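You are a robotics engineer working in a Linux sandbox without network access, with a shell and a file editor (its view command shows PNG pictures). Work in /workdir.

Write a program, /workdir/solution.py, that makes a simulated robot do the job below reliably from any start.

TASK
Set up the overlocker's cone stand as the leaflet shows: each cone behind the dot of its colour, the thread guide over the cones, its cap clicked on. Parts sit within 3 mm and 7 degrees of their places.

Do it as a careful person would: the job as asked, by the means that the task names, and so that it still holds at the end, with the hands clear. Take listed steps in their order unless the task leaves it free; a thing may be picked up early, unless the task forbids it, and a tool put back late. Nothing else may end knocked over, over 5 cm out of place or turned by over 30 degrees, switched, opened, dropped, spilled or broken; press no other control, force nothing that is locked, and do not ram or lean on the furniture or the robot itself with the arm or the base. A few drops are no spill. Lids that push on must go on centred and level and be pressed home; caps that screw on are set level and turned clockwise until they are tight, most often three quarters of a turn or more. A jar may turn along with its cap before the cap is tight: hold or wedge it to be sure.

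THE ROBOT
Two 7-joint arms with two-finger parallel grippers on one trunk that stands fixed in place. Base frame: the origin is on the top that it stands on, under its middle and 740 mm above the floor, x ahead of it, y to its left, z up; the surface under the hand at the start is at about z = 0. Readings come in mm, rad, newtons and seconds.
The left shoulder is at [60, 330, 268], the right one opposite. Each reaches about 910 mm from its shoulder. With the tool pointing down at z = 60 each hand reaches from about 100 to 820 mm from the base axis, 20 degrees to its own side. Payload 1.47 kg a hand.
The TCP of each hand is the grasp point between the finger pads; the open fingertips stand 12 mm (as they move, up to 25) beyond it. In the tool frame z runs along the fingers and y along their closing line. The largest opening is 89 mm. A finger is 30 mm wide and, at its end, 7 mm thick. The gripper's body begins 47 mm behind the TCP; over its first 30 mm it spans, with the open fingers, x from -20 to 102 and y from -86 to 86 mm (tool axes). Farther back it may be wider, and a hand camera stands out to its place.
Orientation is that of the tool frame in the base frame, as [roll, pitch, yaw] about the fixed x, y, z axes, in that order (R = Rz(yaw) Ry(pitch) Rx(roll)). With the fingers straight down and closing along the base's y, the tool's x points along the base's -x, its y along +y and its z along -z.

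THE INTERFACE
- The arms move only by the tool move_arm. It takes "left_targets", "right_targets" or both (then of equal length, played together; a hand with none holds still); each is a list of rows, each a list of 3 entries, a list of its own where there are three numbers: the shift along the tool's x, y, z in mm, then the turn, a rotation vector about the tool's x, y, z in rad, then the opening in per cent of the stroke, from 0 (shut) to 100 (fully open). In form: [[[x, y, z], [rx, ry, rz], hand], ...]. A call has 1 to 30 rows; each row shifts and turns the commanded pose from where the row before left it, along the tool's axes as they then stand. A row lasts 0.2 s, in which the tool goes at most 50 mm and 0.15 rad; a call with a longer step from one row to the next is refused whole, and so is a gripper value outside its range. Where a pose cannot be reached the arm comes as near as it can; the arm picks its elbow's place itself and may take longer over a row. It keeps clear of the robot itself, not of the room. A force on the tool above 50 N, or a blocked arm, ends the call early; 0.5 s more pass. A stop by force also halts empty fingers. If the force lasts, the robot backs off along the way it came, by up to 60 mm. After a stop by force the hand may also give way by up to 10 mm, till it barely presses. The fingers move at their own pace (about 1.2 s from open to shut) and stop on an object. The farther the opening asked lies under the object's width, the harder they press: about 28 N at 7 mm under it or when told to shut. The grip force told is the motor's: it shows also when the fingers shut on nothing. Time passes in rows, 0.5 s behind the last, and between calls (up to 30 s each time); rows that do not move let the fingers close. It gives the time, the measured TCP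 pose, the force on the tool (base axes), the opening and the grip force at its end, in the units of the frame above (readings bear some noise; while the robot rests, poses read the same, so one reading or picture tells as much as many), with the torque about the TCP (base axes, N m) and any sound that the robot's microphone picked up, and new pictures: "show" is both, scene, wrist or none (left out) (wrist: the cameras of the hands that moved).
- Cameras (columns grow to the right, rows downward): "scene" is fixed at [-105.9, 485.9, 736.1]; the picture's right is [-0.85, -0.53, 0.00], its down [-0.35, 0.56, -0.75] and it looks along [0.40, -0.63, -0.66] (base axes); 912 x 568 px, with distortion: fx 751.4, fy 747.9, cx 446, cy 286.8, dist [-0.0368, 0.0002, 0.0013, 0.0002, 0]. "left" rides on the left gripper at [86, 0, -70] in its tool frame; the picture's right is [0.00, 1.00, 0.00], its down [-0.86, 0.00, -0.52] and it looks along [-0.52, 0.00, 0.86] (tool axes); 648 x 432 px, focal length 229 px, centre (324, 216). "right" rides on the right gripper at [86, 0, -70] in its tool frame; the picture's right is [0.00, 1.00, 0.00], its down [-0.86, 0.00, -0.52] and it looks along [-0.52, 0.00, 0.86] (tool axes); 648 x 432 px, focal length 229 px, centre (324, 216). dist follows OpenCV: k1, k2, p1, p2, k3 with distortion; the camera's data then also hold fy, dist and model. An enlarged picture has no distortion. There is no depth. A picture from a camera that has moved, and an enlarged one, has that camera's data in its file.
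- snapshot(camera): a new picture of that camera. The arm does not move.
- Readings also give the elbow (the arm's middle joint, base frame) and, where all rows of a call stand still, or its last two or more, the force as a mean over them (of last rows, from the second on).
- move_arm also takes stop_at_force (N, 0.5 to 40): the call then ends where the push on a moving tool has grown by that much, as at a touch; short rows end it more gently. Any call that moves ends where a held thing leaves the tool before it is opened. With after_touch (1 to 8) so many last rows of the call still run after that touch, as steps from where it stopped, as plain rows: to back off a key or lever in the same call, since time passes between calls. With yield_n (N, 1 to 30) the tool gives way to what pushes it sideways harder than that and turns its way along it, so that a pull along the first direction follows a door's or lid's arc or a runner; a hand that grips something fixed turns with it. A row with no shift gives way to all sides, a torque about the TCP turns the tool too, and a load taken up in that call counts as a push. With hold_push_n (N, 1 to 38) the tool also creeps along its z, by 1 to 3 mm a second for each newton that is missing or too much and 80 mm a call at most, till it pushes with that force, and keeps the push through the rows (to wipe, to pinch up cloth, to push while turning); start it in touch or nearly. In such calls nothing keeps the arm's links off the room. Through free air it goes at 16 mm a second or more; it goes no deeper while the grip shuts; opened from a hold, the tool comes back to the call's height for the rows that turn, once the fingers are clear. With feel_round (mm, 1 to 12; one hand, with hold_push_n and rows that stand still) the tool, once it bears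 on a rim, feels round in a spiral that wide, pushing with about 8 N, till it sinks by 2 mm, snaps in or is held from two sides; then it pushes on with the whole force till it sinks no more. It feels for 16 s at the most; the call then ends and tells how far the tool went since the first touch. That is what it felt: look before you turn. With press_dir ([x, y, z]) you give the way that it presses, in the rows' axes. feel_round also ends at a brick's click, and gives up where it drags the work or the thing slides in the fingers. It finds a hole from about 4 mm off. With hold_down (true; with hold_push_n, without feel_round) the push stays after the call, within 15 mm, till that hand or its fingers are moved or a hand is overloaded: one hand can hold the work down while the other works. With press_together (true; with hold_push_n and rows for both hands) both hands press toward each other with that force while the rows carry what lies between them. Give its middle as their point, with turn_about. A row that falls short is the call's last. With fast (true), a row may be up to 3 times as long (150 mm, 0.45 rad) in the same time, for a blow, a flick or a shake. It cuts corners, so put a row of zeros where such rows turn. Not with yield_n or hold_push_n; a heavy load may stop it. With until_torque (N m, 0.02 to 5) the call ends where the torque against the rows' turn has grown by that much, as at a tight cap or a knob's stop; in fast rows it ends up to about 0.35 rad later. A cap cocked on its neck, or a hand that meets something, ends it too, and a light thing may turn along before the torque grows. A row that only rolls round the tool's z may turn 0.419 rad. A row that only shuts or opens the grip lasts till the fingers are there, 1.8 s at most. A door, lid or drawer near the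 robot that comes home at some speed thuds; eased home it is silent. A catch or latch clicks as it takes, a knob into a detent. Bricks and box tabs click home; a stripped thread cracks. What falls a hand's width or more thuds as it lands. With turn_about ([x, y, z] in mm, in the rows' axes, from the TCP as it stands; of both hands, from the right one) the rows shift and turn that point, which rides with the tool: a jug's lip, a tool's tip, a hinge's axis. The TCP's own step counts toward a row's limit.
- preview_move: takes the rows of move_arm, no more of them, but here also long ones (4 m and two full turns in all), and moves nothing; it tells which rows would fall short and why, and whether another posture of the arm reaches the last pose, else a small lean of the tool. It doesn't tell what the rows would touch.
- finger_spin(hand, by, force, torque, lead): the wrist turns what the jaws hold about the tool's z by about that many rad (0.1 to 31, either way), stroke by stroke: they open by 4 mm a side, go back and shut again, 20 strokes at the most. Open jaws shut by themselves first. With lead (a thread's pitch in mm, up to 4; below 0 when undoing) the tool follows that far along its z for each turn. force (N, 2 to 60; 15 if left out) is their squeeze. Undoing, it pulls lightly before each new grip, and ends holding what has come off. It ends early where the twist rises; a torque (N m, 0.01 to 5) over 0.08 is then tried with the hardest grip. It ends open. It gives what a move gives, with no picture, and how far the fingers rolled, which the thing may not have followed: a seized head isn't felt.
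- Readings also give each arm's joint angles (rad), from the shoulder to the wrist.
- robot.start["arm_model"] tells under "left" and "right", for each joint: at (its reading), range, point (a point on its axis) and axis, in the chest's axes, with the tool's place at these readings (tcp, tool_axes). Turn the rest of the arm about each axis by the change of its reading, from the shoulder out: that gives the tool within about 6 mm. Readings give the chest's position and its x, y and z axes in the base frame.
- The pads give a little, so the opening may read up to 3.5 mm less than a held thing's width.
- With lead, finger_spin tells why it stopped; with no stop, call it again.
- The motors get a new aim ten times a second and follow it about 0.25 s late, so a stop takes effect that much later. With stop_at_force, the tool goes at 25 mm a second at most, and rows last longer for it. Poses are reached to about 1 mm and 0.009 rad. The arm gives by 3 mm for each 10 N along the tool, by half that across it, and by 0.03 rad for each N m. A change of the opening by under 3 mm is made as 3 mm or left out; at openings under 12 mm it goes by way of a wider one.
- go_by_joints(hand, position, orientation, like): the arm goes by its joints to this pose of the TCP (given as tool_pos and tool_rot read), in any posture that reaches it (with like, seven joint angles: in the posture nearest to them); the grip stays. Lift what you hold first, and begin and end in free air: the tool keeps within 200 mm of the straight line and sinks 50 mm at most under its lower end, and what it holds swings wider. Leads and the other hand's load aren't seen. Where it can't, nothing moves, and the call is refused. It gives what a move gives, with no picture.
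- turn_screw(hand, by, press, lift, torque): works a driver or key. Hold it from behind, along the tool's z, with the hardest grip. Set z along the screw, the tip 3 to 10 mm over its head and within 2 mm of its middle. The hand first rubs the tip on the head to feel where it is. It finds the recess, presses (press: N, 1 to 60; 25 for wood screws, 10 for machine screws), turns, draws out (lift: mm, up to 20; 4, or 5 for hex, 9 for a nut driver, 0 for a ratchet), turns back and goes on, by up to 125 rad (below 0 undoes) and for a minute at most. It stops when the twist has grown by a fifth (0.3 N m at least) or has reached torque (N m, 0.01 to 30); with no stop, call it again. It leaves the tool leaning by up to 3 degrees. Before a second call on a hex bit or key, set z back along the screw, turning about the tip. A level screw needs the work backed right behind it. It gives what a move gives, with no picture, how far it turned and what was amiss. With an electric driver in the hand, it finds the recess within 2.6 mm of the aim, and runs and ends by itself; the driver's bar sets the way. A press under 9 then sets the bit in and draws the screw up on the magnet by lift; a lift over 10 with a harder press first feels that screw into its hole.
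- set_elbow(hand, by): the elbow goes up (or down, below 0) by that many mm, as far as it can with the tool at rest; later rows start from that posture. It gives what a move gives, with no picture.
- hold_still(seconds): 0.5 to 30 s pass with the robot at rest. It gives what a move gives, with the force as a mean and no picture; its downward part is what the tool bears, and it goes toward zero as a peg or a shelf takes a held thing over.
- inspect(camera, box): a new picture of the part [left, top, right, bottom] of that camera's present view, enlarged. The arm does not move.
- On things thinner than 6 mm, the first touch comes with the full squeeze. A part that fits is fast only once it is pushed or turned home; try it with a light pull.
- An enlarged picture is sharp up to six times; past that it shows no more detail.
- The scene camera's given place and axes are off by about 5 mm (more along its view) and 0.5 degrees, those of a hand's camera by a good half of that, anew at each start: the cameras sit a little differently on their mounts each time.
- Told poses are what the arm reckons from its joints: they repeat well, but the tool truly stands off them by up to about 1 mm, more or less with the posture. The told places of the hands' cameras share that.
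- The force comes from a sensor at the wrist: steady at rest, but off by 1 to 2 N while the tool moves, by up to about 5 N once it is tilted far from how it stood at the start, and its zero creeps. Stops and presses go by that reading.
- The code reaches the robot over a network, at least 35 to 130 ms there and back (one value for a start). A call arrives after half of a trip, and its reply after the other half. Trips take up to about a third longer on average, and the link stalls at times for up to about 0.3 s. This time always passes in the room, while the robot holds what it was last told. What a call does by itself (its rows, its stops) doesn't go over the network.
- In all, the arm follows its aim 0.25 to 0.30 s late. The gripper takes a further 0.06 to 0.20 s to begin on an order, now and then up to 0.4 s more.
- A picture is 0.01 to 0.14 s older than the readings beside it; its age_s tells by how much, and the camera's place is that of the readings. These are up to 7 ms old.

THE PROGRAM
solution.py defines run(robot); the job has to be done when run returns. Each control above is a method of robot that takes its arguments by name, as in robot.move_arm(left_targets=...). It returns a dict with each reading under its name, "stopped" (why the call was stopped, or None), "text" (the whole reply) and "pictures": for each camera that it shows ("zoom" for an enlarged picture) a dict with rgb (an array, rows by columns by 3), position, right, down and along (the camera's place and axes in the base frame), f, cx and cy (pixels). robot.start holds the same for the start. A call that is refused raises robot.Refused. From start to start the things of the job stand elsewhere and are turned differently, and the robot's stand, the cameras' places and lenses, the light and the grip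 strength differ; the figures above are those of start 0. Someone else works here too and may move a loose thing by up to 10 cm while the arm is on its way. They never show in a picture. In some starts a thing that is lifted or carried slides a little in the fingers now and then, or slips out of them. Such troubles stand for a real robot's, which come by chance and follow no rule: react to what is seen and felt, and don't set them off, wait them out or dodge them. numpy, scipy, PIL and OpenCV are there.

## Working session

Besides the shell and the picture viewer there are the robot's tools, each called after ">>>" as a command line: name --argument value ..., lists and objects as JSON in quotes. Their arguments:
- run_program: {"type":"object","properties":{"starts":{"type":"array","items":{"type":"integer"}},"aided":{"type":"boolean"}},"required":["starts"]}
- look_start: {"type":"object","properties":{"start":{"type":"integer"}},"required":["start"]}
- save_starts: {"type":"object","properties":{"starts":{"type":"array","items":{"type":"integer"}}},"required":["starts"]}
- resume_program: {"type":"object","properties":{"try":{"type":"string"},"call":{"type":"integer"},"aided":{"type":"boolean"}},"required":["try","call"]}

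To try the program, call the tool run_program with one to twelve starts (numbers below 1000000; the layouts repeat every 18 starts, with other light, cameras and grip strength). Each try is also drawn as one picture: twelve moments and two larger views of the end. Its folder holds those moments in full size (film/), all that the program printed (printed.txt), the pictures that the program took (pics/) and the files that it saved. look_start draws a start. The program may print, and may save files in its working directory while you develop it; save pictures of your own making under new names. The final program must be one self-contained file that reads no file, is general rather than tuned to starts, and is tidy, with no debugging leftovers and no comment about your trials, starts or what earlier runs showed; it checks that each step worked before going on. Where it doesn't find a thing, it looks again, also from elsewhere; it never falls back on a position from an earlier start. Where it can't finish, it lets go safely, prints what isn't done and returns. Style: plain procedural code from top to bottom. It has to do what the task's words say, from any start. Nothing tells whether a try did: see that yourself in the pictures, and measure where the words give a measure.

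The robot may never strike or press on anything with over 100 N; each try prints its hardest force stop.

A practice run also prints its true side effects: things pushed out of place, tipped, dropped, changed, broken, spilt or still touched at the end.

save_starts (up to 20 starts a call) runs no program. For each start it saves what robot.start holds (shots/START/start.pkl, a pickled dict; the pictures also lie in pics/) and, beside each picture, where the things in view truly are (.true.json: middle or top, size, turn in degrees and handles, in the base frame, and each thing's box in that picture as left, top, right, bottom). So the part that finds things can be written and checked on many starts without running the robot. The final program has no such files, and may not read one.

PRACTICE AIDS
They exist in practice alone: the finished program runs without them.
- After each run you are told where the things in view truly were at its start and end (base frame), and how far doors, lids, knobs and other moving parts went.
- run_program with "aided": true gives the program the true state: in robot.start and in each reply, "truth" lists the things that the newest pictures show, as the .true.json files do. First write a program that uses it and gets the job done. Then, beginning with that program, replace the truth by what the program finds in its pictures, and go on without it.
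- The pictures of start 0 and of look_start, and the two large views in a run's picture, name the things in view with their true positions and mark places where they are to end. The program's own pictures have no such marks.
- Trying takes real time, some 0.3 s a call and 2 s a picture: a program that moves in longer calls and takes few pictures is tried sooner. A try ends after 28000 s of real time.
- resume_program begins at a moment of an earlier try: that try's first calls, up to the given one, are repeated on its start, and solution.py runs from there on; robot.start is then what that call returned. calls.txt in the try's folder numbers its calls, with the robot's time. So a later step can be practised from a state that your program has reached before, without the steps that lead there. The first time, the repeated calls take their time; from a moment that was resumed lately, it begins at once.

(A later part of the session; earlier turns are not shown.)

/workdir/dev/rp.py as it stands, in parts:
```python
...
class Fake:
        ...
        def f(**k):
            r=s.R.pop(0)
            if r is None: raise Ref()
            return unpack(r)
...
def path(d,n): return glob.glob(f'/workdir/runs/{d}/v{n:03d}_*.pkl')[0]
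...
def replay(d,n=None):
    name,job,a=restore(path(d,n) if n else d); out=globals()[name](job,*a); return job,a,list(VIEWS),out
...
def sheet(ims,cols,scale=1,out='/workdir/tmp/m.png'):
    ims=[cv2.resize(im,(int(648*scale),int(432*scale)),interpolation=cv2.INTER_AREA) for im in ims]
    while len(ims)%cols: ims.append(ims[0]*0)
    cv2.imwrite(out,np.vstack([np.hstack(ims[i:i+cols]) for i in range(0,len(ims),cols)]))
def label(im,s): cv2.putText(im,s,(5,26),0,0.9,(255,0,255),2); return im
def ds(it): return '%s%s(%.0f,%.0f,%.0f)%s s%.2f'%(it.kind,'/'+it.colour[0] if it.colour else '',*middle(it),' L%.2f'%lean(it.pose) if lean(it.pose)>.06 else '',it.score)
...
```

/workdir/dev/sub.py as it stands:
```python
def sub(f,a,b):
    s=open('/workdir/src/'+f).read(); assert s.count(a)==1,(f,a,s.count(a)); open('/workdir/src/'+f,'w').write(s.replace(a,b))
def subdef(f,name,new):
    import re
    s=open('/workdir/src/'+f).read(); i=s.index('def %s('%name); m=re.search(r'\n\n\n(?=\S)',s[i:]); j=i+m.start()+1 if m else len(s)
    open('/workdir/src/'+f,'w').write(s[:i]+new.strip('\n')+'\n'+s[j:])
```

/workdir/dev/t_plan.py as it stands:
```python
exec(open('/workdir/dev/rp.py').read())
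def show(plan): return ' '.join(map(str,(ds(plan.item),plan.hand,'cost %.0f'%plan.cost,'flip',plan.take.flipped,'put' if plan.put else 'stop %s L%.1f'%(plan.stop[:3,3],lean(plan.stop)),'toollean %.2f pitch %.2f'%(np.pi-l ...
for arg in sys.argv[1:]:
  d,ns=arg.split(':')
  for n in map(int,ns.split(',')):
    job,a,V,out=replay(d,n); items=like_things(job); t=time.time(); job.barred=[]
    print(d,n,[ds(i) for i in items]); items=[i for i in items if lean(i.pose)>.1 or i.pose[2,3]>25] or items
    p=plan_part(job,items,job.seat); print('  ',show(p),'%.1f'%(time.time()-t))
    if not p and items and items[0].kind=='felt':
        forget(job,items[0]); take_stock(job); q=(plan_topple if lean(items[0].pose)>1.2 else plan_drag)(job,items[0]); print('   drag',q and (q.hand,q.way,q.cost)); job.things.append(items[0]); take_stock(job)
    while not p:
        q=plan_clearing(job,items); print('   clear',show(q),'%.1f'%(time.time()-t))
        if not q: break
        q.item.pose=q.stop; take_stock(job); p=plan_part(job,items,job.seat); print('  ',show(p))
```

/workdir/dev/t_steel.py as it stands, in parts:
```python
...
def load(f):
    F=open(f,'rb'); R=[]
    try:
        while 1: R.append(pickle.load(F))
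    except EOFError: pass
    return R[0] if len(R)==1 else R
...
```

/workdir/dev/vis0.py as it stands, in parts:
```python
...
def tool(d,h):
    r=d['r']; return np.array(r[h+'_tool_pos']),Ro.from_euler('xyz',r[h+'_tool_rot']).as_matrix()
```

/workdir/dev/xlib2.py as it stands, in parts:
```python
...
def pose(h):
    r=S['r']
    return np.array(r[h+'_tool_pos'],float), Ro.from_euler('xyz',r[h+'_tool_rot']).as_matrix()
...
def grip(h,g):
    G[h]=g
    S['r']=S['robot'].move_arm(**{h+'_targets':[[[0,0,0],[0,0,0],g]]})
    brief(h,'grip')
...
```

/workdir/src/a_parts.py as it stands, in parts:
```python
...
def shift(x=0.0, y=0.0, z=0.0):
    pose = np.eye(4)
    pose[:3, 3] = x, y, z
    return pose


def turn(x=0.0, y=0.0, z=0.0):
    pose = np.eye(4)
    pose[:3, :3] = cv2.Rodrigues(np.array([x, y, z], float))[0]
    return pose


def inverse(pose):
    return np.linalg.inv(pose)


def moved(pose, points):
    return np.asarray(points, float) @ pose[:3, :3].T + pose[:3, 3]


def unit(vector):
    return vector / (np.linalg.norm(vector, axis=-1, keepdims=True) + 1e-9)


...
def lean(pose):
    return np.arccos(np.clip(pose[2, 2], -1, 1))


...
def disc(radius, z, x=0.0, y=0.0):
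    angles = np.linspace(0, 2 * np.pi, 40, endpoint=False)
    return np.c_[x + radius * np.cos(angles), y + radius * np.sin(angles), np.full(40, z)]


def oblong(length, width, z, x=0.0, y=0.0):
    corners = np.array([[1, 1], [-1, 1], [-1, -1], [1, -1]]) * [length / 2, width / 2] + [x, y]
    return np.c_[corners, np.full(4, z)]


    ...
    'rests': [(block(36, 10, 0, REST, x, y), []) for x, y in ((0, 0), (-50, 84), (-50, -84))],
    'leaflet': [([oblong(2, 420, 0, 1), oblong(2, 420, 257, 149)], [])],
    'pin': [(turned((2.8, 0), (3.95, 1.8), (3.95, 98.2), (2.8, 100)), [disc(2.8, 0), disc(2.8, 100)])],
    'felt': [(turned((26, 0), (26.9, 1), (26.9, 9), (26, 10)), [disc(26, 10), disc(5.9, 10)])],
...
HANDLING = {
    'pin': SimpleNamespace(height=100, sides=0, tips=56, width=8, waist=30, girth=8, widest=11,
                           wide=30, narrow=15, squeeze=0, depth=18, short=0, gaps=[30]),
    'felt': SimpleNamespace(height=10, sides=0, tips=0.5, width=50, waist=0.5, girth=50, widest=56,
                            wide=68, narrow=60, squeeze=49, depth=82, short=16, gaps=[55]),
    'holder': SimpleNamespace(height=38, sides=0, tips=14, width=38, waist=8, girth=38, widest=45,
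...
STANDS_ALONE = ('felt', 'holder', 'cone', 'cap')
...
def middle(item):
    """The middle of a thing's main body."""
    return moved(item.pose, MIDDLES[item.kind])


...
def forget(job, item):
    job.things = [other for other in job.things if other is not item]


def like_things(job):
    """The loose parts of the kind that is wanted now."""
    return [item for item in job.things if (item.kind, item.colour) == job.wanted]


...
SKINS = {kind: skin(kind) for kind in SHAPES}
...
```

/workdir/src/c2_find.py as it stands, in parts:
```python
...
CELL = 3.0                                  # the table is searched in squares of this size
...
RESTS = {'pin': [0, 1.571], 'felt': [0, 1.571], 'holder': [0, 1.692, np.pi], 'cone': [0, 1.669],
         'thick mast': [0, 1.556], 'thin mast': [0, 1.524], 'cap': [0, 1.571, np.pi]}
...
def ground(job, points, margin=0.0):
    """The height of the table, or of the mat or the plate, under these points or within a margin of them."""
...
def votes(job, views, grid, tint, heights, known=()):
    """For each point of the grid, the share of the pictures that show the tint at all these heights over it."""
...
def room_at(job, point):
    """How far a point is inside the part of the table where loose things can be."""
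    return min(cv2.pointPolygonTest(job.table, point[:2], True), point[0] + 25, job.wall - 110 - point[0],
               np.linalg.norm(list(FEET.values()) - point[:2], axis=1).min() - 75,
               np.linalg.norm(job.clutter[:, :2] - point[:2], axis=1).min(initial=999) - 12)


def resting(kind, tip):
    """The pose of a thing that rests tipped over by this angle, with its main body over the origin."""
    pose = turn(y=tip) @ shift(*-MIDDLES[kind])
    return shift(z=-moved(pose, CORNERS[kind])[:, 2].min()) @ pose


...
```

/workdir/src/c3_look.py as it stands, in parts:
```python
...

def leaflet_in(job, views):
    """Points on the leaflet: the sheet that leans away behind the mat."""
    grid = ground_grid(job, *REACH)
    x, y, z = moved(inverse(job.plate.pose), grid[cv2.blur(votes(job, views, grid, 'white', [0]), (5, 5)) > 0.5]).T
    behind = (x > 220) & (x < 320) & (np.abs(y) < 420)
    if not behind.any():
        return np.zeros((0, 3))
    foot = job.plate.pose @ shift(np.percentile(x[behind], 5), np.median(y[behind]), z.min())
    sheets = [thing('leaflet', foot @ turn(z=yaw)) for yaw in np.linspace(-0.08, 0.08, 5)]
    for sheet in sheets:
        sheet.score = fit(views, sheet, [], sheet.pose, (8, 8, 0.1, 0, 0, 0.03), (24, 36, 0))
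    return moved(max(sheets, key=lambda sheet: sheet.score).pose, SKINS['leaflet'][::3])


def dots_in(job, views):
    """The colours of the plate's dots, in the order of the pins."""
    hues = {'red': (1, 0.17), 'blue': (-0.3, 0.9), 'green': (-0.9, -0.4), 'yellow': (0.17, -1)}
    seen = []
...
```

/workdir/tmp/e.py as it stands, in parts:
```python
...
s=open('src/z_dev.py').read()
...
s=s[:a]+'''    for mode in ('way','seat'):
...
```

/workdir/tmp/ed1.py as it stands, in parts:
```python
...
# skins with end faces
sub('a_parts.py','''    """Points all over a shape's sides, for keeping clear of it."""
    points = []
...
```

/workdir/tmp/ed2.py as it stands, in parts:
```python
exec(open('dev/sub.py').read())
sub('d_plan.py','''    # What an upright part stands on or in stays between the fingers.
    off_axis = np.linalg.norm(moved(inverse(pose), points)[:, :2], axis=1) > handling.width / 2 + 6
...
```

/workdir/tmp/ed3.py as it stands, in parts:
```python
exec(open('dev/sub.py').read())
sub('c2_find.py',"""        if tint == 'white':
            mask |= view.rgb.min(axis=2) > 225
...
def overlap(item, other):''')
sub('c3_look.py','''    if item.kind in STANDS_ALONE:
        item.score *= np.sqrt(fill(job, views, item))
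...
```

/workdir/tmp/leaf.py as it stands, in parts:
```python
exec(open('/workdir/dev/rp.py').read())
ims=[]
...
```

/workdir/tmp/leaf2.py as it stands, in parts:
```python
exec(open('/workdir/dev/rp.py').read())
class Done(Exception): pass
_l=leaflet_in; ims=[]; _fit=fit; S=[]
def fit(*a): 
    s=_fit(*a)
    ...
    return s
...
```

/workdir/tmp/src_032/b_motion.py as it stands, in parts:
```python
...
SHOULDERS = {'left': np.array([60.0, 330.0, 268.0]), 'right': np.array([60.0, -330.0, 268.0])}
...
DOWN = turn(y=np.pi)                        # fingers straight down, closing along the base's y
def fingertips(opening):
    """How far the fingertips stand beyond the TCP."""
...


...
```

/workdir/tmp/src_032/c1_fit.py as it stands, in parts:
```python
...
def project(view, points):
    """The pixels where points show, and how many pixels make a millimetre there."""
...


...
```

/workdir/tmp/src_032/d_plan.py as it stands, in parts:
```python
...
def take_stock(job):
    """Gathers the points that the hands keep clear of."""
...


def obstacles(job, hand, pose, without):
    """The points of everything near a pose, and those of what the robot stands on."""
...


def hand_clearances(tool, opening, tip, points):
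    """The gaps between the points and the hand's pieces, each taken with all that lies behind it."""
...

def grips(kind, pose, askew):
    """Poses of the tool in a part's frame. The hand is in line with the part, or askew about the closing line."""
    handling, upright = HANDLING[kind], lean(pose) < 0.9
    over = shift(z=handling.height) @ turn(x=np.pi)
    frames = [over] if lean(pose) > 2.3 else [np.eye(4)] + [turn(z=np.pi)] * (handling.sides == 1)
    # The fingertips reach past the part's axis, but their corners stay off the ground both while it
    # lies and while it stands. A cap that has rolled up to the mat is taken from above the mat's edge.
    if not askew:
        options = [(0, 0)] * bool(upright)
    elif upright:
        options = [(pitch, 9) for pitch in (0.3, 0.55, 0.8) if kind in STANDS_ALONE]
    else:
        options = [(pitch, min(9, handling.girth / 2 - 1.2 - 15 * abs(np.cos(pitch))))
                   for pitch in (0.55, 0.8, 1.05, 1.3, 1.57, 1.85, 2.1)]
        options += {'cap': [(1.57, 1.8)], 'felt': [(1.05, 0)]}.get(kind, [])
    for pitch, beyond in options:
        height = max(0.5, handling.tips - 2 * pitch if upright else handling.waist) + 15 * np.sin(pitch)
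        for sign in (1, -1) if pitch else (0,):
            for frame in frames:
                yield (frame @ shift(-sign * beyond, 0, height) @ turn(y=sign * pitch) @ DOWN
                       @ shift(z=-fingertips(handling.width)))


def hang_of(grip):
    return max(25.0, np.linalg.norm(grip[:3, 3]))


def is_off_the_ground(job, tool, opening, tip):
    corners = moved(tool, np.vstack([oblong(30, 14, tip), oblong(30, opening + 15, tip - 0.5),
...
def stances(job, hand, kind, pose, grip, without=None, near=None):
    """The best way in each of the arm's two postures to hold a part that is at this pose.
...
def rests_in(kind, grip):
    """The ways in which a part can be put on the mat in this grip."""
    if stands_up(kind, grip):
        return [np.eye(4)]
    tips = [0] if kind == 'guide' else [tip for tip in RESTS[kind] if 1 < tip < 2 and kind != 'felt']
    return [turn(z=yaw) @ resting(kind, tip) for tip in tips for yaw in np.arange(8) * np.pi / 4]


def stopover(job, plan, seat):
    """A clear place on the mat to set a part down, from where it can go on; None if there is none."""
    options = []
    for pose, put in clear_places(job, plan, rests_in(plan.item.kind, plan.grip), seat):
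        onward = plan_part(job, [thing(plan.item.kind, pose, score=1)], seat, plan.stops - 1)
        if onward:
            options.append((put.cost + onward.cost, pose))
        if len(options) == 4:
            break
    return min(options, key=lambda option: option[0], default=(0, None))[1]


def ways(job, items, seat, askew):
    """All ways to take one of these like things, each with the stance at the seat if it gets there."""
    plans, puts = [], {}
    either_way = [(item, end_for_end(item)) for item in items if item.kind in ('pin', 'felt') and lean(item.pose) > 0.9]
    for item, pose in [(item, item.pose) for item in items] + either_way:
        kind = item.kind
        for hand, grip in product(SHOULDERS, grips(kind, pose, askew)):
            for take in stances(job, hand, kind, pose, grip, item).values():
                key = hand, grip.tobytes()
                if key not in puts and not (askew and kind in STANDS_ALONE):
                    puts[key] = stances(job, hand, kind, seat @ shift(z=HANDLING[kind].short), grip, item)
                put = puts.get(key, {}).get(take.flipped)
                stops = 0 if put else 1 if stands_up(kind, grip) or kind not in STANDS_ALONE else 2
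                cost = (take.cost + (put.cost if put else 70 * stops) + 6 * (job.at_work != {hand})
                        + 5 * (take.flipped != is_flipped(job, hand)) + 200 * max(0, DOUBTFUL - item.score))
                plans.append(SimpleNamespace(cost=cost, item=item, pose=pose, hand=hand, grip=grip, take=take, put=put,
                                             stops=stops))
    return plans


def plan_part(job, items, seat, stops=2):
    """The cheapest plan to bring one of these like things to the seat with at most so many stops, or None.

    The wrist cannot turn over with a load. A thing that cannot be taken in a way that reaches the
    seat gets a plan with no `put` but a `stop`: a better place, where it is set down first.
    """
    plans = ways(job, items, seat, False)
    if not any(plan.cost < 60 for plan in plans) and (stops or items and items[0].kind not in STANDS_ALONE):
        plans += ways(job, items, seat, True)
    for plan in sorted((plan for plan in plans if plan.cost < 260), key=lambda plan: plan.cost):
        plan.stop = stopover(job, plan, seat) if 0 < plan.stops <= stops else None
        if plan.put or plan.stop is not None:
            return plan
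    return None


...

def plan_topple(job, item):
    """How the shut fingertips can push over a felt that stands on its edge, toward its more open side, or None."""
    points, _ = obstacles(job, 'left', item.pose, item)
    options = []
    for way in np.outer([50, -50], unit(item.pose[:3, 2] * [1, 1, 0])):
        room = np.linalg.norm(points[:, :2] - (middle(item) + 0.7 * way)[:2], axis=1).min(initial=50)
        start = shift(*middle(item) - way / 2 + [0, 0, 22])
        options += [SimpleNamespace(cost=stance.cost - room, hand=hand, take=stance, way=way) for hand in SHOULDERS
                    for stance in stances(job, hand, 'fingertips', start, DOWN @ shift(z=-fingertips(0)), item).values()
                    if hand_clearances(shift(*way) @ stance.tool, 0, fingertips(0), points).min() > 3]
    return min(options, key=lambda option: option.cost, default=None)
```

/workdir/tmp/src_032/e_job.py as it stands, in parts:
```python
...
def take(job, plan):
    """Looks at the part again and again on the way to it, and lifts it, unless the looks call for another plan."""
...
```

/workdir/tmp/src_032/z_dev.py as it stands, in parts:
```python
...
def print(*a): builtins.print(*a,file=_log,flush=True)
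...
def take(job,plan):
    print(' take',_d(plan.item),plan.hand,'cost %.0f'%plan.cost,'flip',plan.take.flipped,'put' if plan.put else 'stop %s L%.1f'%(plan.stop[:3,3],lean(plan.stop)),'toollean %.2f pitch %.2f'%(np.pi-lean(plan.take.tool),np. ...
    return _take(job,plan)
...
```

```bash
cd /workdir && export OMP_NUM_THREADS=1 OPENBLAS_NUM_THREADS=1 && (python3 tmp/leaf2.py tmp/m1.png 030_start108 030_start109 030_start111 030_start113 030_start115 030_start117 030_start120 030_start125 031_start128 > tmp/o1.txt 2>&1 &  python3 tmp/leaf2.py tmp/m.png 031_start130 031_start132 031_start134 031_start136 031_start139 031_start141 032_start142 032_start143 032_start144 > tmp/o2.txt 2>&1; wait; cat tmp/o1.txt tmp/o2.txt)
```

```text
030_start108 [249.1   3.8 -15.3] 0.002 ['0.19', '0.24', '0.32', '0.29', '0.22'] 828 2.0s
030_start109 [265.   -2.3 -13.5] -0.046 ['0.24', '0.29', '0.27', '0.22', '0.17'] 828 1.9s
030_start111 [277.5  61.8 -10.6] 0.018 ['0.24', '0.30', '0.48', '0.48', '0.26'] 828 1.7s
030_start113 [270.3 -51.6 -15.4] 0.081 ['0.14', '0.23', '0.23', '0.34', '0.41'] 828 1.8s
030_start115 [259.1 -79.2 -15.2] 0.067 ['0.17', '0.28', '0.28', '0.32', '0.43'] 828 1.8s
030_start117 [280.3 -27.8 -13.4] 0.007 ['0.28', '0.27', '0.45', '0.39', '0.27'] 828 1.7s
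030_start120 [280.4  90.2 -14. ] 0.049 ['0.23', '0.26', '0.26', '0.39', '0.34'] 828 1.7s
030_start125 [253.7 -39.1 -14.8] -0.079 ['0.32', '0.31', '0.31', '0.23', '0.20'] 828 1.8s
031_start128 [267.5 -68.6 -14.2] 0.011 ['0.26', '0.28', '0.38', '0.35', '0.25'] 828 1.9s
031_start130 [265.1  69.6  -9.4] 0.085 ['0.20', '0.23', '0.23', '0.25', '0.38'] 828 2.0s
031_start132 [280.9  12.  -10.6] 0.038 ['0.26', '0.33', '0.37', '0.37', '0.27'] 828 1.8s
031_start134 [243.8  44.1 -13.3] -0.023 ['0.23', '0.42', '0.38', '0.35', '0.23'] 828 1.8s
031_start136 [263.  -35.9 -15.4] -0.001 ['0.26', '0.36', '0.38', '0.29', '0.23'] 828 1.8s
031_start139 [ 257.6 -107.1   -9.7] -0.093 ['0.43', '0.25', '0.24', '0.30', '0.17'] 828 1.9s
031_start141 [278.5  64.9 -12.3] -0.012 ['0.28', '0.39', '0.45', '0.30', '0.23'] 828 1.8s
032_start142 [274.4 -18.2 -14.1] -0.048 ['0.28', '0.30', '0.29', '0.27', '0.25'] 828 1.7s
032_start143 [255.4 -24.2 -12.4] -0.054 ['0.37', '0.38', '0.33', '0.20', '0.21'] 828 1.8s
032_start144 [245.9   9.4 -13.1] 0.032 ['0.19', '0.20', '0.26', '0.35', '0.22'] 828 2.0s
```

View /workdir/tmp/m.png

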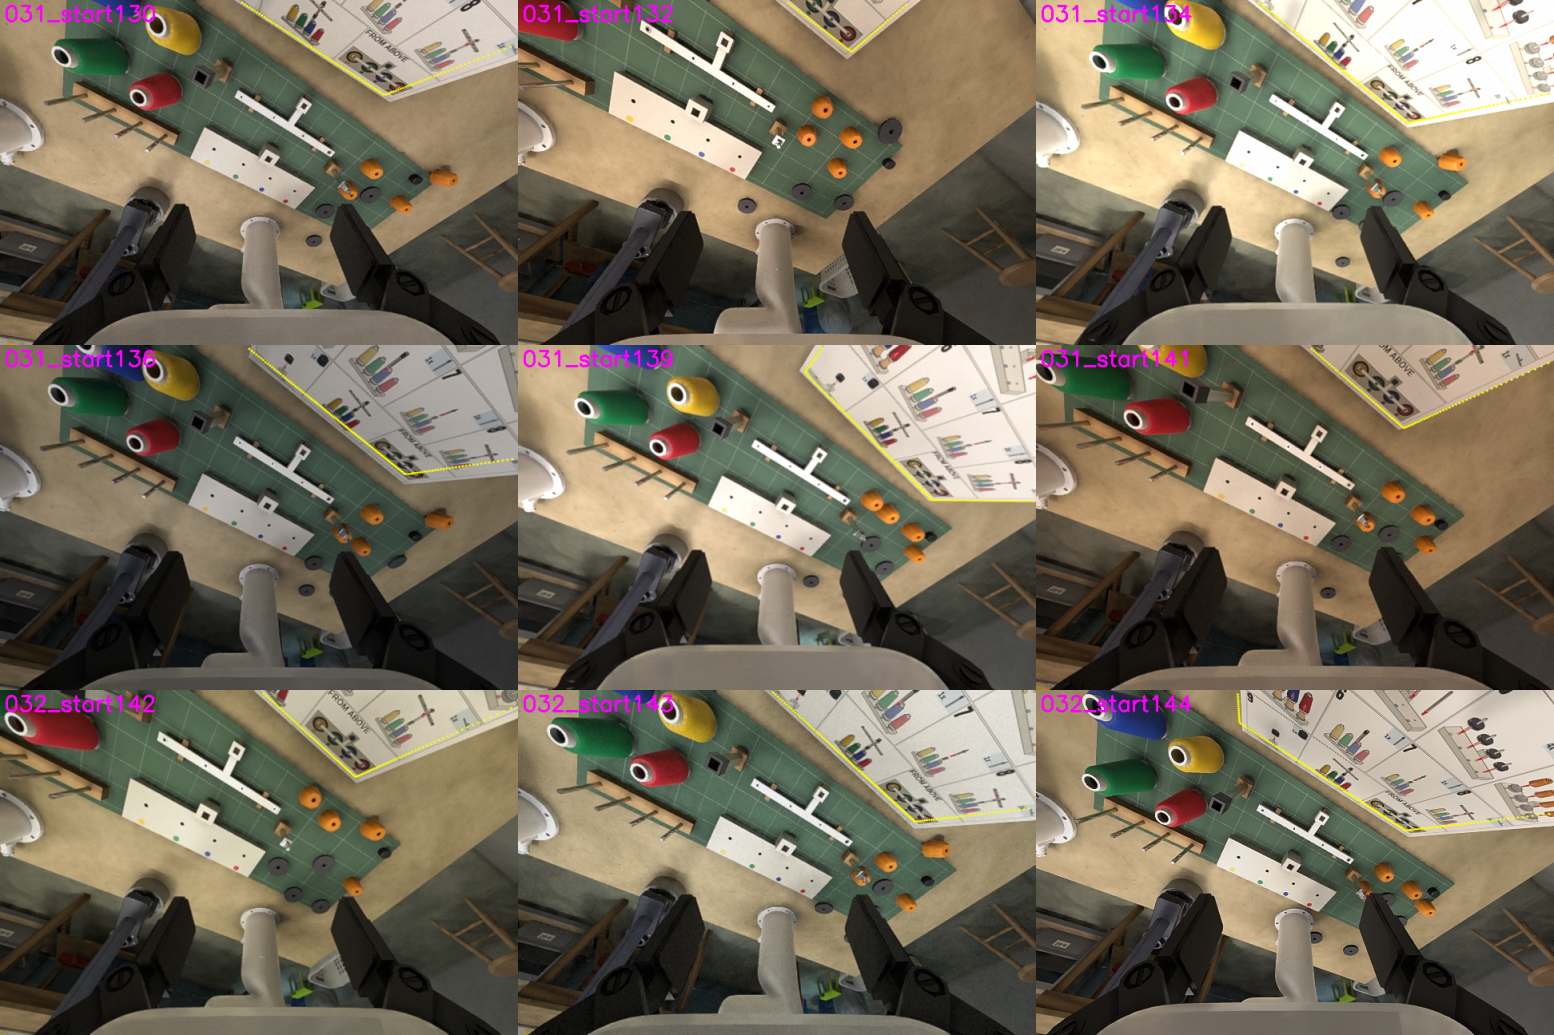

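```bash
cd /workdir && export OMP_NUM_THREADS=1 OPENBLAS_NUM_THREADS=1 && python3 - <<'E'
exec(open('dev/sub.py').read())
sub('a_parts.py',"""    'leaflet': [([oblong(2, 420, 0, 1), oblong(2, 420, 257, 149)], [])],
""","")
subdef('c3_look.py','leaflet_in','''
def leaflet_in(job, views):
    """Points on the leaflet: the sheet that leans away behind the mat. It is placed by the paper's near edge."""
    x, y = np.meshgrid(np.arange(215, 345, CELL), np.arange(-420, 420, CELL))
    grid = moved(job.plate.pose, np.dstack([x, y, np.zeros_like(x)])) * [1, 1, 0]
    paper = cv2.blur(votes(job, views, grid, 'white', [0]), (3, 3)) > 0.5
    rows = np.flatnonzero(paper.any(axis=1))
    if len(rows) < 20:
        return np.zeros((0, 3))
    near, along = x[rows, paper[rows].argmax(axis=1)], y[rows, 0]
    slant = max(np.linspace(-0.15, 0.15, 31), key=lambda slant: np.sum(
        np.abs(near - slant * along - np.median(near - slant * along)) < 4))
    ahead = near - slant * along
    ends = along[np.abs(ahead - np.median(ahead)) < 8][[0, -1]]
    up, side = np.reshape(np.meshgrid(np.arange(0, 260, 16), np.arange(ends[0] - 4, ends[1] + 12, 12)), (2, -1))
    return moved(job.plate.pose, np.c_[np.median(ahead) + slant * side + 0.5 * up, side, up]) - [0, 0, job.plate.pose[2, 3]]
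''')
E
cat > tmp/leaf2.py <<'E'
exec(open('/workdir/dev/rp.py').read())
class Done(Exception): pass
_l=leaflet_in; ims=[]
def leaflet_in(job,views):
    c=_l(job,views); p=moved(inverse(job.plate.pose),c); p=p[p[:,2]<0]
    print(d,p[0],p[-1],p[-1,1]-p[0,1],len(c),flush=True)
    im=views[2].rgb[...,::-1].copy()
    for u in project(views[2],c)[0]: cv2.circle(im,tuple(int(x) for x in u),1,(255,0,0),-1)
    ims.append(label(im,d)); raise Done
for d in sys.argv[2:]:
    try: replay(d,1)
    except Done: pass
sheet(ims,3,.8,sys.argv[1])
E
(python3 tmp/leaf2.py tmp/m1.png 030_start108 030_start109 030_start111 030_start113 030_start115 030_start117 030_start120 030_start125 031_start128 > tmp/o1.txt 2>&1 &  python3 tmp/leaf2.py tmp/m.png 031_start130 031_start132 031_start134 031_start136 031_start139 031_start141 032_start142 032_start143 032_start144 > tmp/o2.txt 2>&1; wait; cat tmp/o1.txt tmp/o2.txt)
```

```text
030_start108 [ 252.8 -225.9   -9.4] [235.  218.1  -9.4] 444.0 646
030_start109 [ 244.1 -223.    -9.1] [284.1 221.   -9.1] 444.00000000000006 646
030_start111 [ 280.9 -163.    -8.7] [272.  281.   -8.7] 443.9999999999999 646
030_start113 [ 282.5 -283.1   -8.8] [247.  160.9  -8.8] 444.0 646
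030_start115 [ 266.  -307.1   -8.5] [239.3 136.9  -8.5] 444.0 646
030_start117 [ 275.  -253.    -8.5] [275.  179.   -8.5] 432.0 629
030_start120 [ 282.3 -118.    -8.6] [269.7 302.   -8.6] 420.0 612
030_start125 [ 236.5 -250.    -9.2] [262.5 182.   -9.2] 432.0 629
031_start128 [ 263.  -289.    -9.1] [263.  143.   -9.1] 432.0 629
031_start130 [ 284.2 -166.    -8.3] [249.6 266.   -8.3] 432.00000000000006 629
031_start132 [ 281.  -205.    -9.3] [281.  239.   -9.3] 444.00000000000006 646
031_start134 [ 235.7 -181.    -8.4] [244.6 263.   -8.4] 444.0 646
031_start136 [ 251.9 -265.    -9.7] [256.3 179.   -9.7] 444.0 646
031_start139 [ 237.9 -319.    -8.4] [276.8 113.   -8.4] 432.0 629
031_start141 [ 272. -145.   -9.] [280.6 287.   -9. ] 432.0 629
032_start142 [ 258.7 -244.    -8.8] [285.3 200.   -8.8] 444.0 646
032_start143 [ 235.2 -250.    -8.5] [265.4 182.   -8.5] 431.9999999999999 629
032_start144 [ 252.  -223.    -8.9] [234.3 221.   -8.9] 444.0 646
```

View /workdir/tmp/m.png

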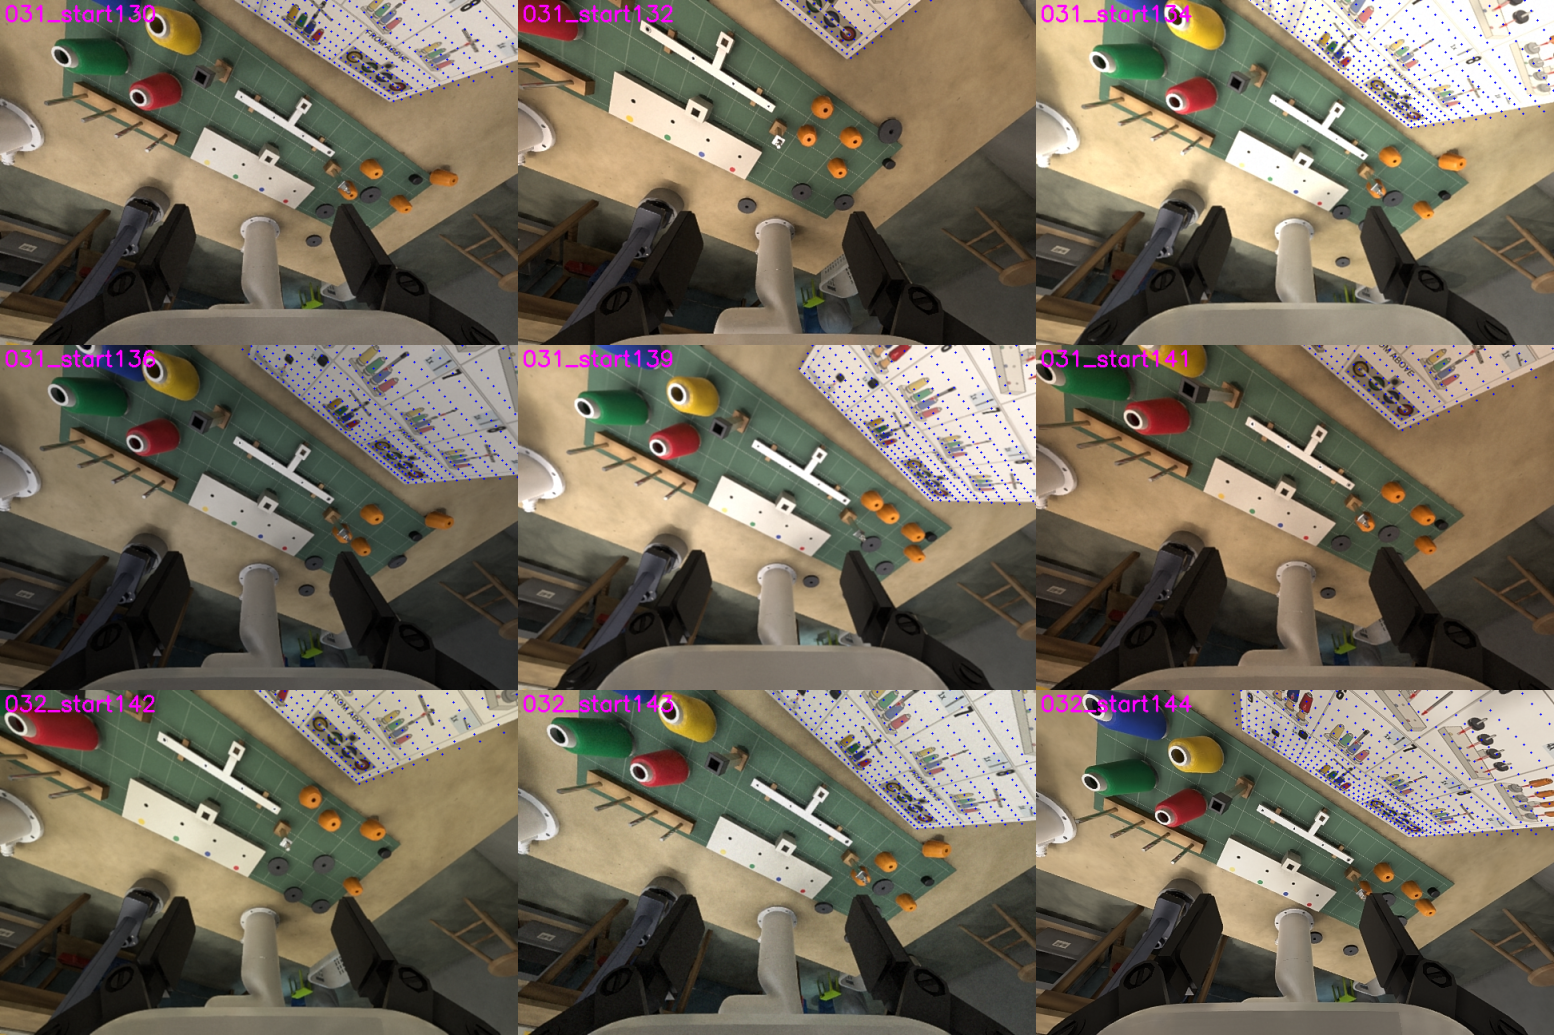

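```bash
cd /workdir && export OMP_NUM_THREADS=1 OPENBLAS_NUM_THREADS=1 && python3 - <<'E'
exec(open('dev/sub.py').read())
sub('c2_find.py',"""               np.linalg.norm(job.clutter[:, :2] - point[:2], axis=1).min(initial=999) - 12)""",
"""               np.min(np.linalg.norm(job.clutter[:, :2] - point[:2], axis=1) - 0.3 * job.clutter[:, 2], initial=999) - 3)""")
sub('d_plan.py',"""        options += {'cap': [(1.57, 1.8)], 'felt': [(1.05, 0)]}.get(kind, [])
""","""        options += {'cap': [(1.57, 1.8)], 'felt': [(1.05, 0)]}.get(kind, []) + [(0, 0)] * (frames[0] is over)
        # A stubby part that lies can also be taken by its two ends.
        for beyond in (8, 1.8) if kind in ('holder', 'cap') and frames[0] is not over else ():
            yield shift(0, beyond, handling.height / 2) @ turn(x=np.pi / 2) @ DOWN @ shift(z=-fingertips(handling.width))
""")
sub('d_plan.py',"""    tips = [0] if kind == 'guide' else [tip for tip in RESTS[kind] if 1 < tip < 2 and kind != 'felt']
""","""    if grip[2, 2] > 0.98:
        return [resting(kind, np.pi)]
    tips = [0] if kind == 'guide' else [tip for tip in RESTS[kind] if 1 < tip < 2 and kind != 'felt']
""")
sub('d_plan.py',"""        if len(options) == 4:""","""        if len(options) * plan.stops ** 2 >= 4:""")
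sub('d_plan.py',"""kind not in STANDS_ALONE else 2
""","""kind not in STANDS_ALONE else 2 + (grip[2, 2] > 0.98)
""")
sub('d_plan.py',"def plan_part(job, items, seat, stops=2):","def plan_part(job, items, seat, stops=3):")
E
cat >> dev/rp.py <<'E'
_restore3=restore
def restore(f):
    name,job,a=_restore3(f); m='/workdir/tmp/clutter_%s.pkl'%f.split('/')[-2]
    if name!='get_bearings' and os.path.exists(m): job.clutter=pickle.load(open(m,'rb'))
    return name,job,a
E
cat > tmp/leaf3.py <<'E'
exec(open('/workdir/dev/rp.py').read())
class Done(Exception): pass
_l=leaflet_in
def leaflet_in(job,views):
    pickle.dump(_l(job,views),open('/workdir/tmp/clutter_%s.pkl'%d,'wb')); raise Done
for d in sys.argv[1:]:
    try: replay(d,1)
    except Done: pass
E
python3 tmp/leaf3.py 032_start142 032_start144 032_start146 & python3 tmp/leaf3.py 032_start147 032_start148 032_start149; wait
python3 dev/t_plan.py 032_start142:63 032_start144:65 032_start147:59 032_start146:96 032_start148:44 032_start149:57 032_start143:50
```

```text
032_start142 63 ['holder(362,13,28) L3.14 s0.31']
   NONE 1.3
   clear NONE 1.3
032_start144 65 ['holder(437,-412,19) L1.70 s0.63']
   holder(437,-412,19) L1.70 s0.63 right cost 163 flip True stop [ 396.2 -415.4   29.5] L1.7 toollean 0.13 pitch -1.11 2.5
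032_start147 59 ['holder(315,-350,27) L1.68 s0.62']
   NONE 0.3
   clear NONE 0.3
032_start146 96 ['thick mast(455,2,26) L1.40 s0.87']
   thick mast(455,2,26) L1.40 s0.87 left cost 56 flip False put toollean 0.35 pitch 1.05 0.1
032_start148 44 ['holder(329,-437,28) s0.74', 'holder(406,-438,28) s0.65', 'holder(484,-616,25) L0.35 s0.64', 'holder(346,-95,27) L1.70 s0.66']
   holder(484,-616,25) L0.35 s0.64 right cost 7 flip False put toollean 0.35 pitch -0.00 0.1
032_start149 57 ['holder(414,-638,26) L0.42 s0.67', 'holder(317,-273,27) L1.69 s0.63']
   holder(414,-638,26) L0.42 s0.67 right cost 72 flip False stop [ 330.7 -494.1    8.7] L0.0 toollean 0.12 pitch 0.30 1.2
032_start143 50 ['holder(332,-415,28) s0.67', 'holder(480,-511,25) L0.34 s0.57', 'holder(394,-435,28) s0.54', 'holder(257,-86,59) s0.72']
   holder(257,-86,59) s0.72 right cost 6 flip False put toollean 0.00 pitch -0.00 0.3
```

```bash
cd /workdir && export OMP_NUM_THREADS=1 OPENBLAS_NUM_THREADS=1 && python3 - <<'E'
exec(open('dev/sub.py').read())
subdef('d_plan.py','grips','''
def grips(kind, pose, askew):
    """Poses of the tool in a part's frame. The hand is in line with the part, or else askew."""
    handling, upright, upended = HANDLING[kind], lean(pose) < 0.9, lean(pose) > 2.3
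    pinch = DOWN @ shift(z=-fingertips(handling.width))
    over = shift(z=handling.height) @ turn(x=np.pi)
    frames = [over] if upended else [np.eye(4)] + [turn(z=np.pi)] * (handling.sides == 1)
    # The fingertips reach past the part's axis, but their corners stay off the ground both while it
    # lies and while it stands. A cap that has rolled up to the mat is taken from above the mat's edge.
    if not askew:
        options = [(0, 0)] if upright else []
    elif upright:
        options = [(pitch, 9) for pitch in (0.3, 0.55, 0.8) if kind in STANDS_ALONE]
    else:
        options = [(pitch, min(9, handling.girth / 2 - 1.2 - 15 * abs(np.cos(pitch))))
                   for pitch in (0.55, 0.8, 1.05, 1.3, 1.57, 1.85, 2.1)]
        options += {'cap': [(1.57, 1.8)], 'felt': [(1.05, 0)]}.get(kind, [])
    for pitch, beyond in options:
        height = max(0.5, handling.tips - 2 * pitch if upright else handling.waist) + 15 * np.sin(pitch)
        for sign, frame in product((1, -1) if pitch else (0,), frames):
            yield frame @ shift(-sign * beyond, 0, height) @ turn(y=sign * pitch) @ pinch
    # A stubby part that is hemmed in can also be lifted out by its upturned foot, or by its two ends.
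    if askew and upended and kind in ('holder', 'cap'):
        yield shift(z=13) @ turn(x=np.pi) @ pinch
    elif askew and not upright and kind in ('holder', 'cap'):
        for beyond in (7, -0.15 * handling.girth):
            yield shift(0, beyond, handling.height / 2) @ turn(x=np.pi / 2) @ pinch
''')
E
cat > tmp/tp.py <<'E'
exec(open('/workdir/dev/rp.py').read())
def show(plan): return ' '.join(map(str,(ds(plan.item),plan.hand,'cost %.0f'%plan.cost,'flip',plan.take.flipped,'put' if plan.put else 'stop %s L%.1f'%(plan.stop[:3,3],lean(plan.stop)),'toollean %.2f'%(np.pi-lean(plan.take.tool)),'gripz',plan.grip[:3,2],'at',plan.grip[:3,3]))) if plan else 'NONE'
for arg in sys.argv[1:]:
    d,n=arg.split(':'); job,a,V,out=replay(d,int(n)); job.barred=[]
    items=[i for i in like_things(job) if lean(i.pose)>.9]
    for i in items: i.score=.6
    t=time.time(); print(d,show(plan_part(job,items,job.seat)),'%.1f'%(time.time()-t))
    W=sorted(ways(job,items,job.seat,True),key=lambda p:p.cost); print('   ',[('%.0f'%p.cost,p.stops) for p in W[:8]])
E
python3 tmp/tp.py 032_start142:63 032_start144:65 032_start147:59 032_start148:44 032_start149:57
```

```text
032_start142 holder(362,13,28) L3.14 s0.60 left cost 216 flip False stop [ 299.  -277.7   46.8] L3.1 toollean 0.00 gripz [0. 0. 1.] at [ -0.   -0.  -10.9] 14.1
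    [('216', np.int64(3)), ('221', np.int64(3)), ('229', np.int64(3)), ('236', np.int64(3))]
032_start144 holder(437,-412,19) L1.70 s0.60 right cost 163 flip True stop [ 396.2 -415.4   29.5] L1.7 toollean 0.13 gripz [ 0.  1. -0.] at [ -0.  -29.6  19. ] 2.4
    [('163', np.int64(2)), ('169', np.int64(2))]
032_start147 NONE 0.3
    []
032_start148 holder(346,-95,27) L1.70 s0.60 right cost 155 flip False stop [ 231.5 -409.7   29.4] L1.7 toollean 0.22 gripz [-1.  0. -0.] at [14.9  0.  23. ] 3.2
    [('155', np.int64(2)), ('160', np.int64(2)), ('160', np.int64(2)), ('168', np.int64(2))]
032_start149 holder(317,-273,27) L1.69 s0.60 right cost 148 flip False stop [ 263.4 -410.    29.5] L1.7 toollean 0.12 gripz [-1.  0. -0.] at [14.9  0.  23. ] 1.9
    [('148', np.int64(2)), ('155', np.int64(2)), ('161', np.int64(2))]
```

```bash
cd /workdir && export OMP_NUM_THREADS=1 OPENBLAS_NUM_THREADS=1 && python3 - <<'E'
exec(open('dev/sub.py').read())
subdef('d_plan.py','plan_topple','''
def plan_shove(job, item):
    """How the shut fingertips can push a fallen part into the open, or None. A felt on its edge is pushed over."""
    points, _ = obstacles(job, 'left', item.pose, item)
    own, others, is_felt = moved(item.pose, SKINS[item.kind]), KDTree(points), item.kind == 'felt'
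    options = []
    for way in np.outer([1, -1], unit(item.pose[:3, 2] * [1, 1, 0])) if is_felt else disc(1, 0)[::2]:
        near = own[np.abs(np.cross(own - middle(item), way)[:, 2]) < 16]
        start = shift(*middle(item) - (np.max((middle(item) - near) @ way) + 19) * way + [0, 0, 22 if is_felt else 11])
        room = np.mean([min(30, others.query(own + size * way)[0].min()) for size in (10, 20, 30, 45)])
        if room_at(job, middle(item) + 60 * way) > 20 and ground(job, own + 45 * way).max() < own[:, 2].min() + 25 * (room > 8):
            options += [SimpleNamespace(cost=stance.cost - 3 * room, hand=hand, take=stance, way=55 * way) for hand in SHOULDERS
                        for stance in stances(job, hand, 'fingertips', start, DOWN @ shift(z=-fingertips(0)), item).values()
                        if min(hand_clearances(shift(*size * way) @ stance.tool, 0, fingertips(0), points).min()
                               for size in (18, 36, 55)) > 3]
    return min(options, key=lambda option: option.cost, default=None)
''')
E
cat > tmp/ts.py <<'E'
exec(open('/workdir/dev/rp.py').read())
for arg in sys.argv[1:]:
    d,n=arg.split(':'); job,a,V,out=replay(d,int(n)); job.barred=[]
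    for it in [i for i in like_things(job) if lean(i.pose)>.9]:
        forget(job,it); take_stock(job); t=time.time(); q=plan_shove(job,it); print(d,ds(it),q and (q.hand,q.way,round(q.cost),q.take.tool[:3,3]),'%.1f'%(time.time()-t))
E
python3 tmp/ts.py 032_start142:63 032_start144:65 032_start147:59 032_start148:44 032_start149:57 032_start146:96
```

```text
032_start142 holder(362,13,28) L3.14 s0.31 ('left', array([-52.3, -17. ,   0. ]), -29, array([399.8,  25. ,  63.2])) 0.7
032_start144 holder(437,-412,19) L1.70 s0.63 ('right', array([-32.3,  44.5,   0. ]), -52, array([ 464. , -449.4,   54. ])) 0.4
032_start147 holder(315,-350,27) L1.68 s0.62 None 0.1
032_start148 holder(346,-95,27) L1.70 s0.66 ('right', array([ 17. , -52.3,   0. ]), 1, array([331.6, -51.2,  62.6])) 1.8
032_start149 holder(317,-273,27) L1.69 s0.63 None 0.5
032_start146 thick mast(455,2,26) L1.40 s0.87 None 0.0
```

```bash
cd /workdir && export OMP_NUM_THREADS=1 OPENBLAS_NUM_THREADS=1 && python3 - <<'E'
exec(open('dev/sub.py').read())
subdef('d_plan.py','plan_shove','''
def plan_shove(job, item):
    """How the shut fingertips can push a fallen part into the open, or None. A felt on its edge is pushed over."""
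    points, _ = obstacles(job, 'left', item.pose, item)
    own, others, is_felt = moved(item.pose, SKINS[item.kind]), KDTree(points), item.kind == 'felt'
    centre, options = middle(item), []
    for way in np.outer([1, -1], unit(item.pose[:3, 2] * [1, 1, 0])) if is_felt else disc(1, 0)[::2]:
        if room_at(job, centre + 60 * way) < 20 or ground(job, centre[None] + 30 * way) > own[:, 2].min() + 3:
            continue
        room = np.mean([min(30, others.query(own + size * way)[0].min()) for size in (10, 20, 30, 45)])
        behind = np.max((centre - own[np.abs(np.cross(own - centre, way)[:, 2]) < 16]) @ way) + 19
        start = shift(*centre - behind * way + [0, 0, 22 if is_felt else 11])
        for hand in SHOULDERS:
            for stance in stances(job, hand, 'fingertips', start, DOWN @ shift(z=-fingertips(0)), item).values():
                if all(hand_clearances(shift(*size * way) @ stance.tool, 0, fingertips(0), points).min() > 3
                       for size in (18, 36, 55)):
                    options.append(SimpleNamespace(cost=stance.cost - 3 * room, hand=hand, take=stance, way=55 * way))
    return min(options, key=lambda option: option.cost, default=None)
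''')
E
python3 tmp/ts.py 032_start142:63 032_start144:65 032_start147:59 032_start148:44 032_start149:57 032_start146:96
```

```text
032_start142 holder(362,13,28) L3.14 s0.31 ('left', array([-52.3, -17. ,   0. ]), -29, array([399.8,  25. ,  63.2])) 2.0
032_start144 holder(437,-412,19) L1.70 s0.63 ('right', array([-17. , -52.3,   0. ]), -49, array([ 449.9, -372.5,   54. ])) 0.2
032_start147 holder(315,-350,27) L1.68 s0.62 None 0.7
032_start148 holder(346,-95,27) L1.70 s0.66 ('right', array([ 17. , -52.3,   0. ]), 1, array([331.6, -51.2,  62.6])) 1.8
032_start149 holder(317,-273,27) L1.69 s0.63 ('right', array([17. , 52.3,  0. ]), 2, array([ 303.5, -313.9,   62.7])) 1.0
032_start146 thick mast(455,2,26) L1.40 s0.87 ('right', array([-32.3,  44.5,   0. ]), 1, array([470.3, -19.2,  61.6])) 1.2
```

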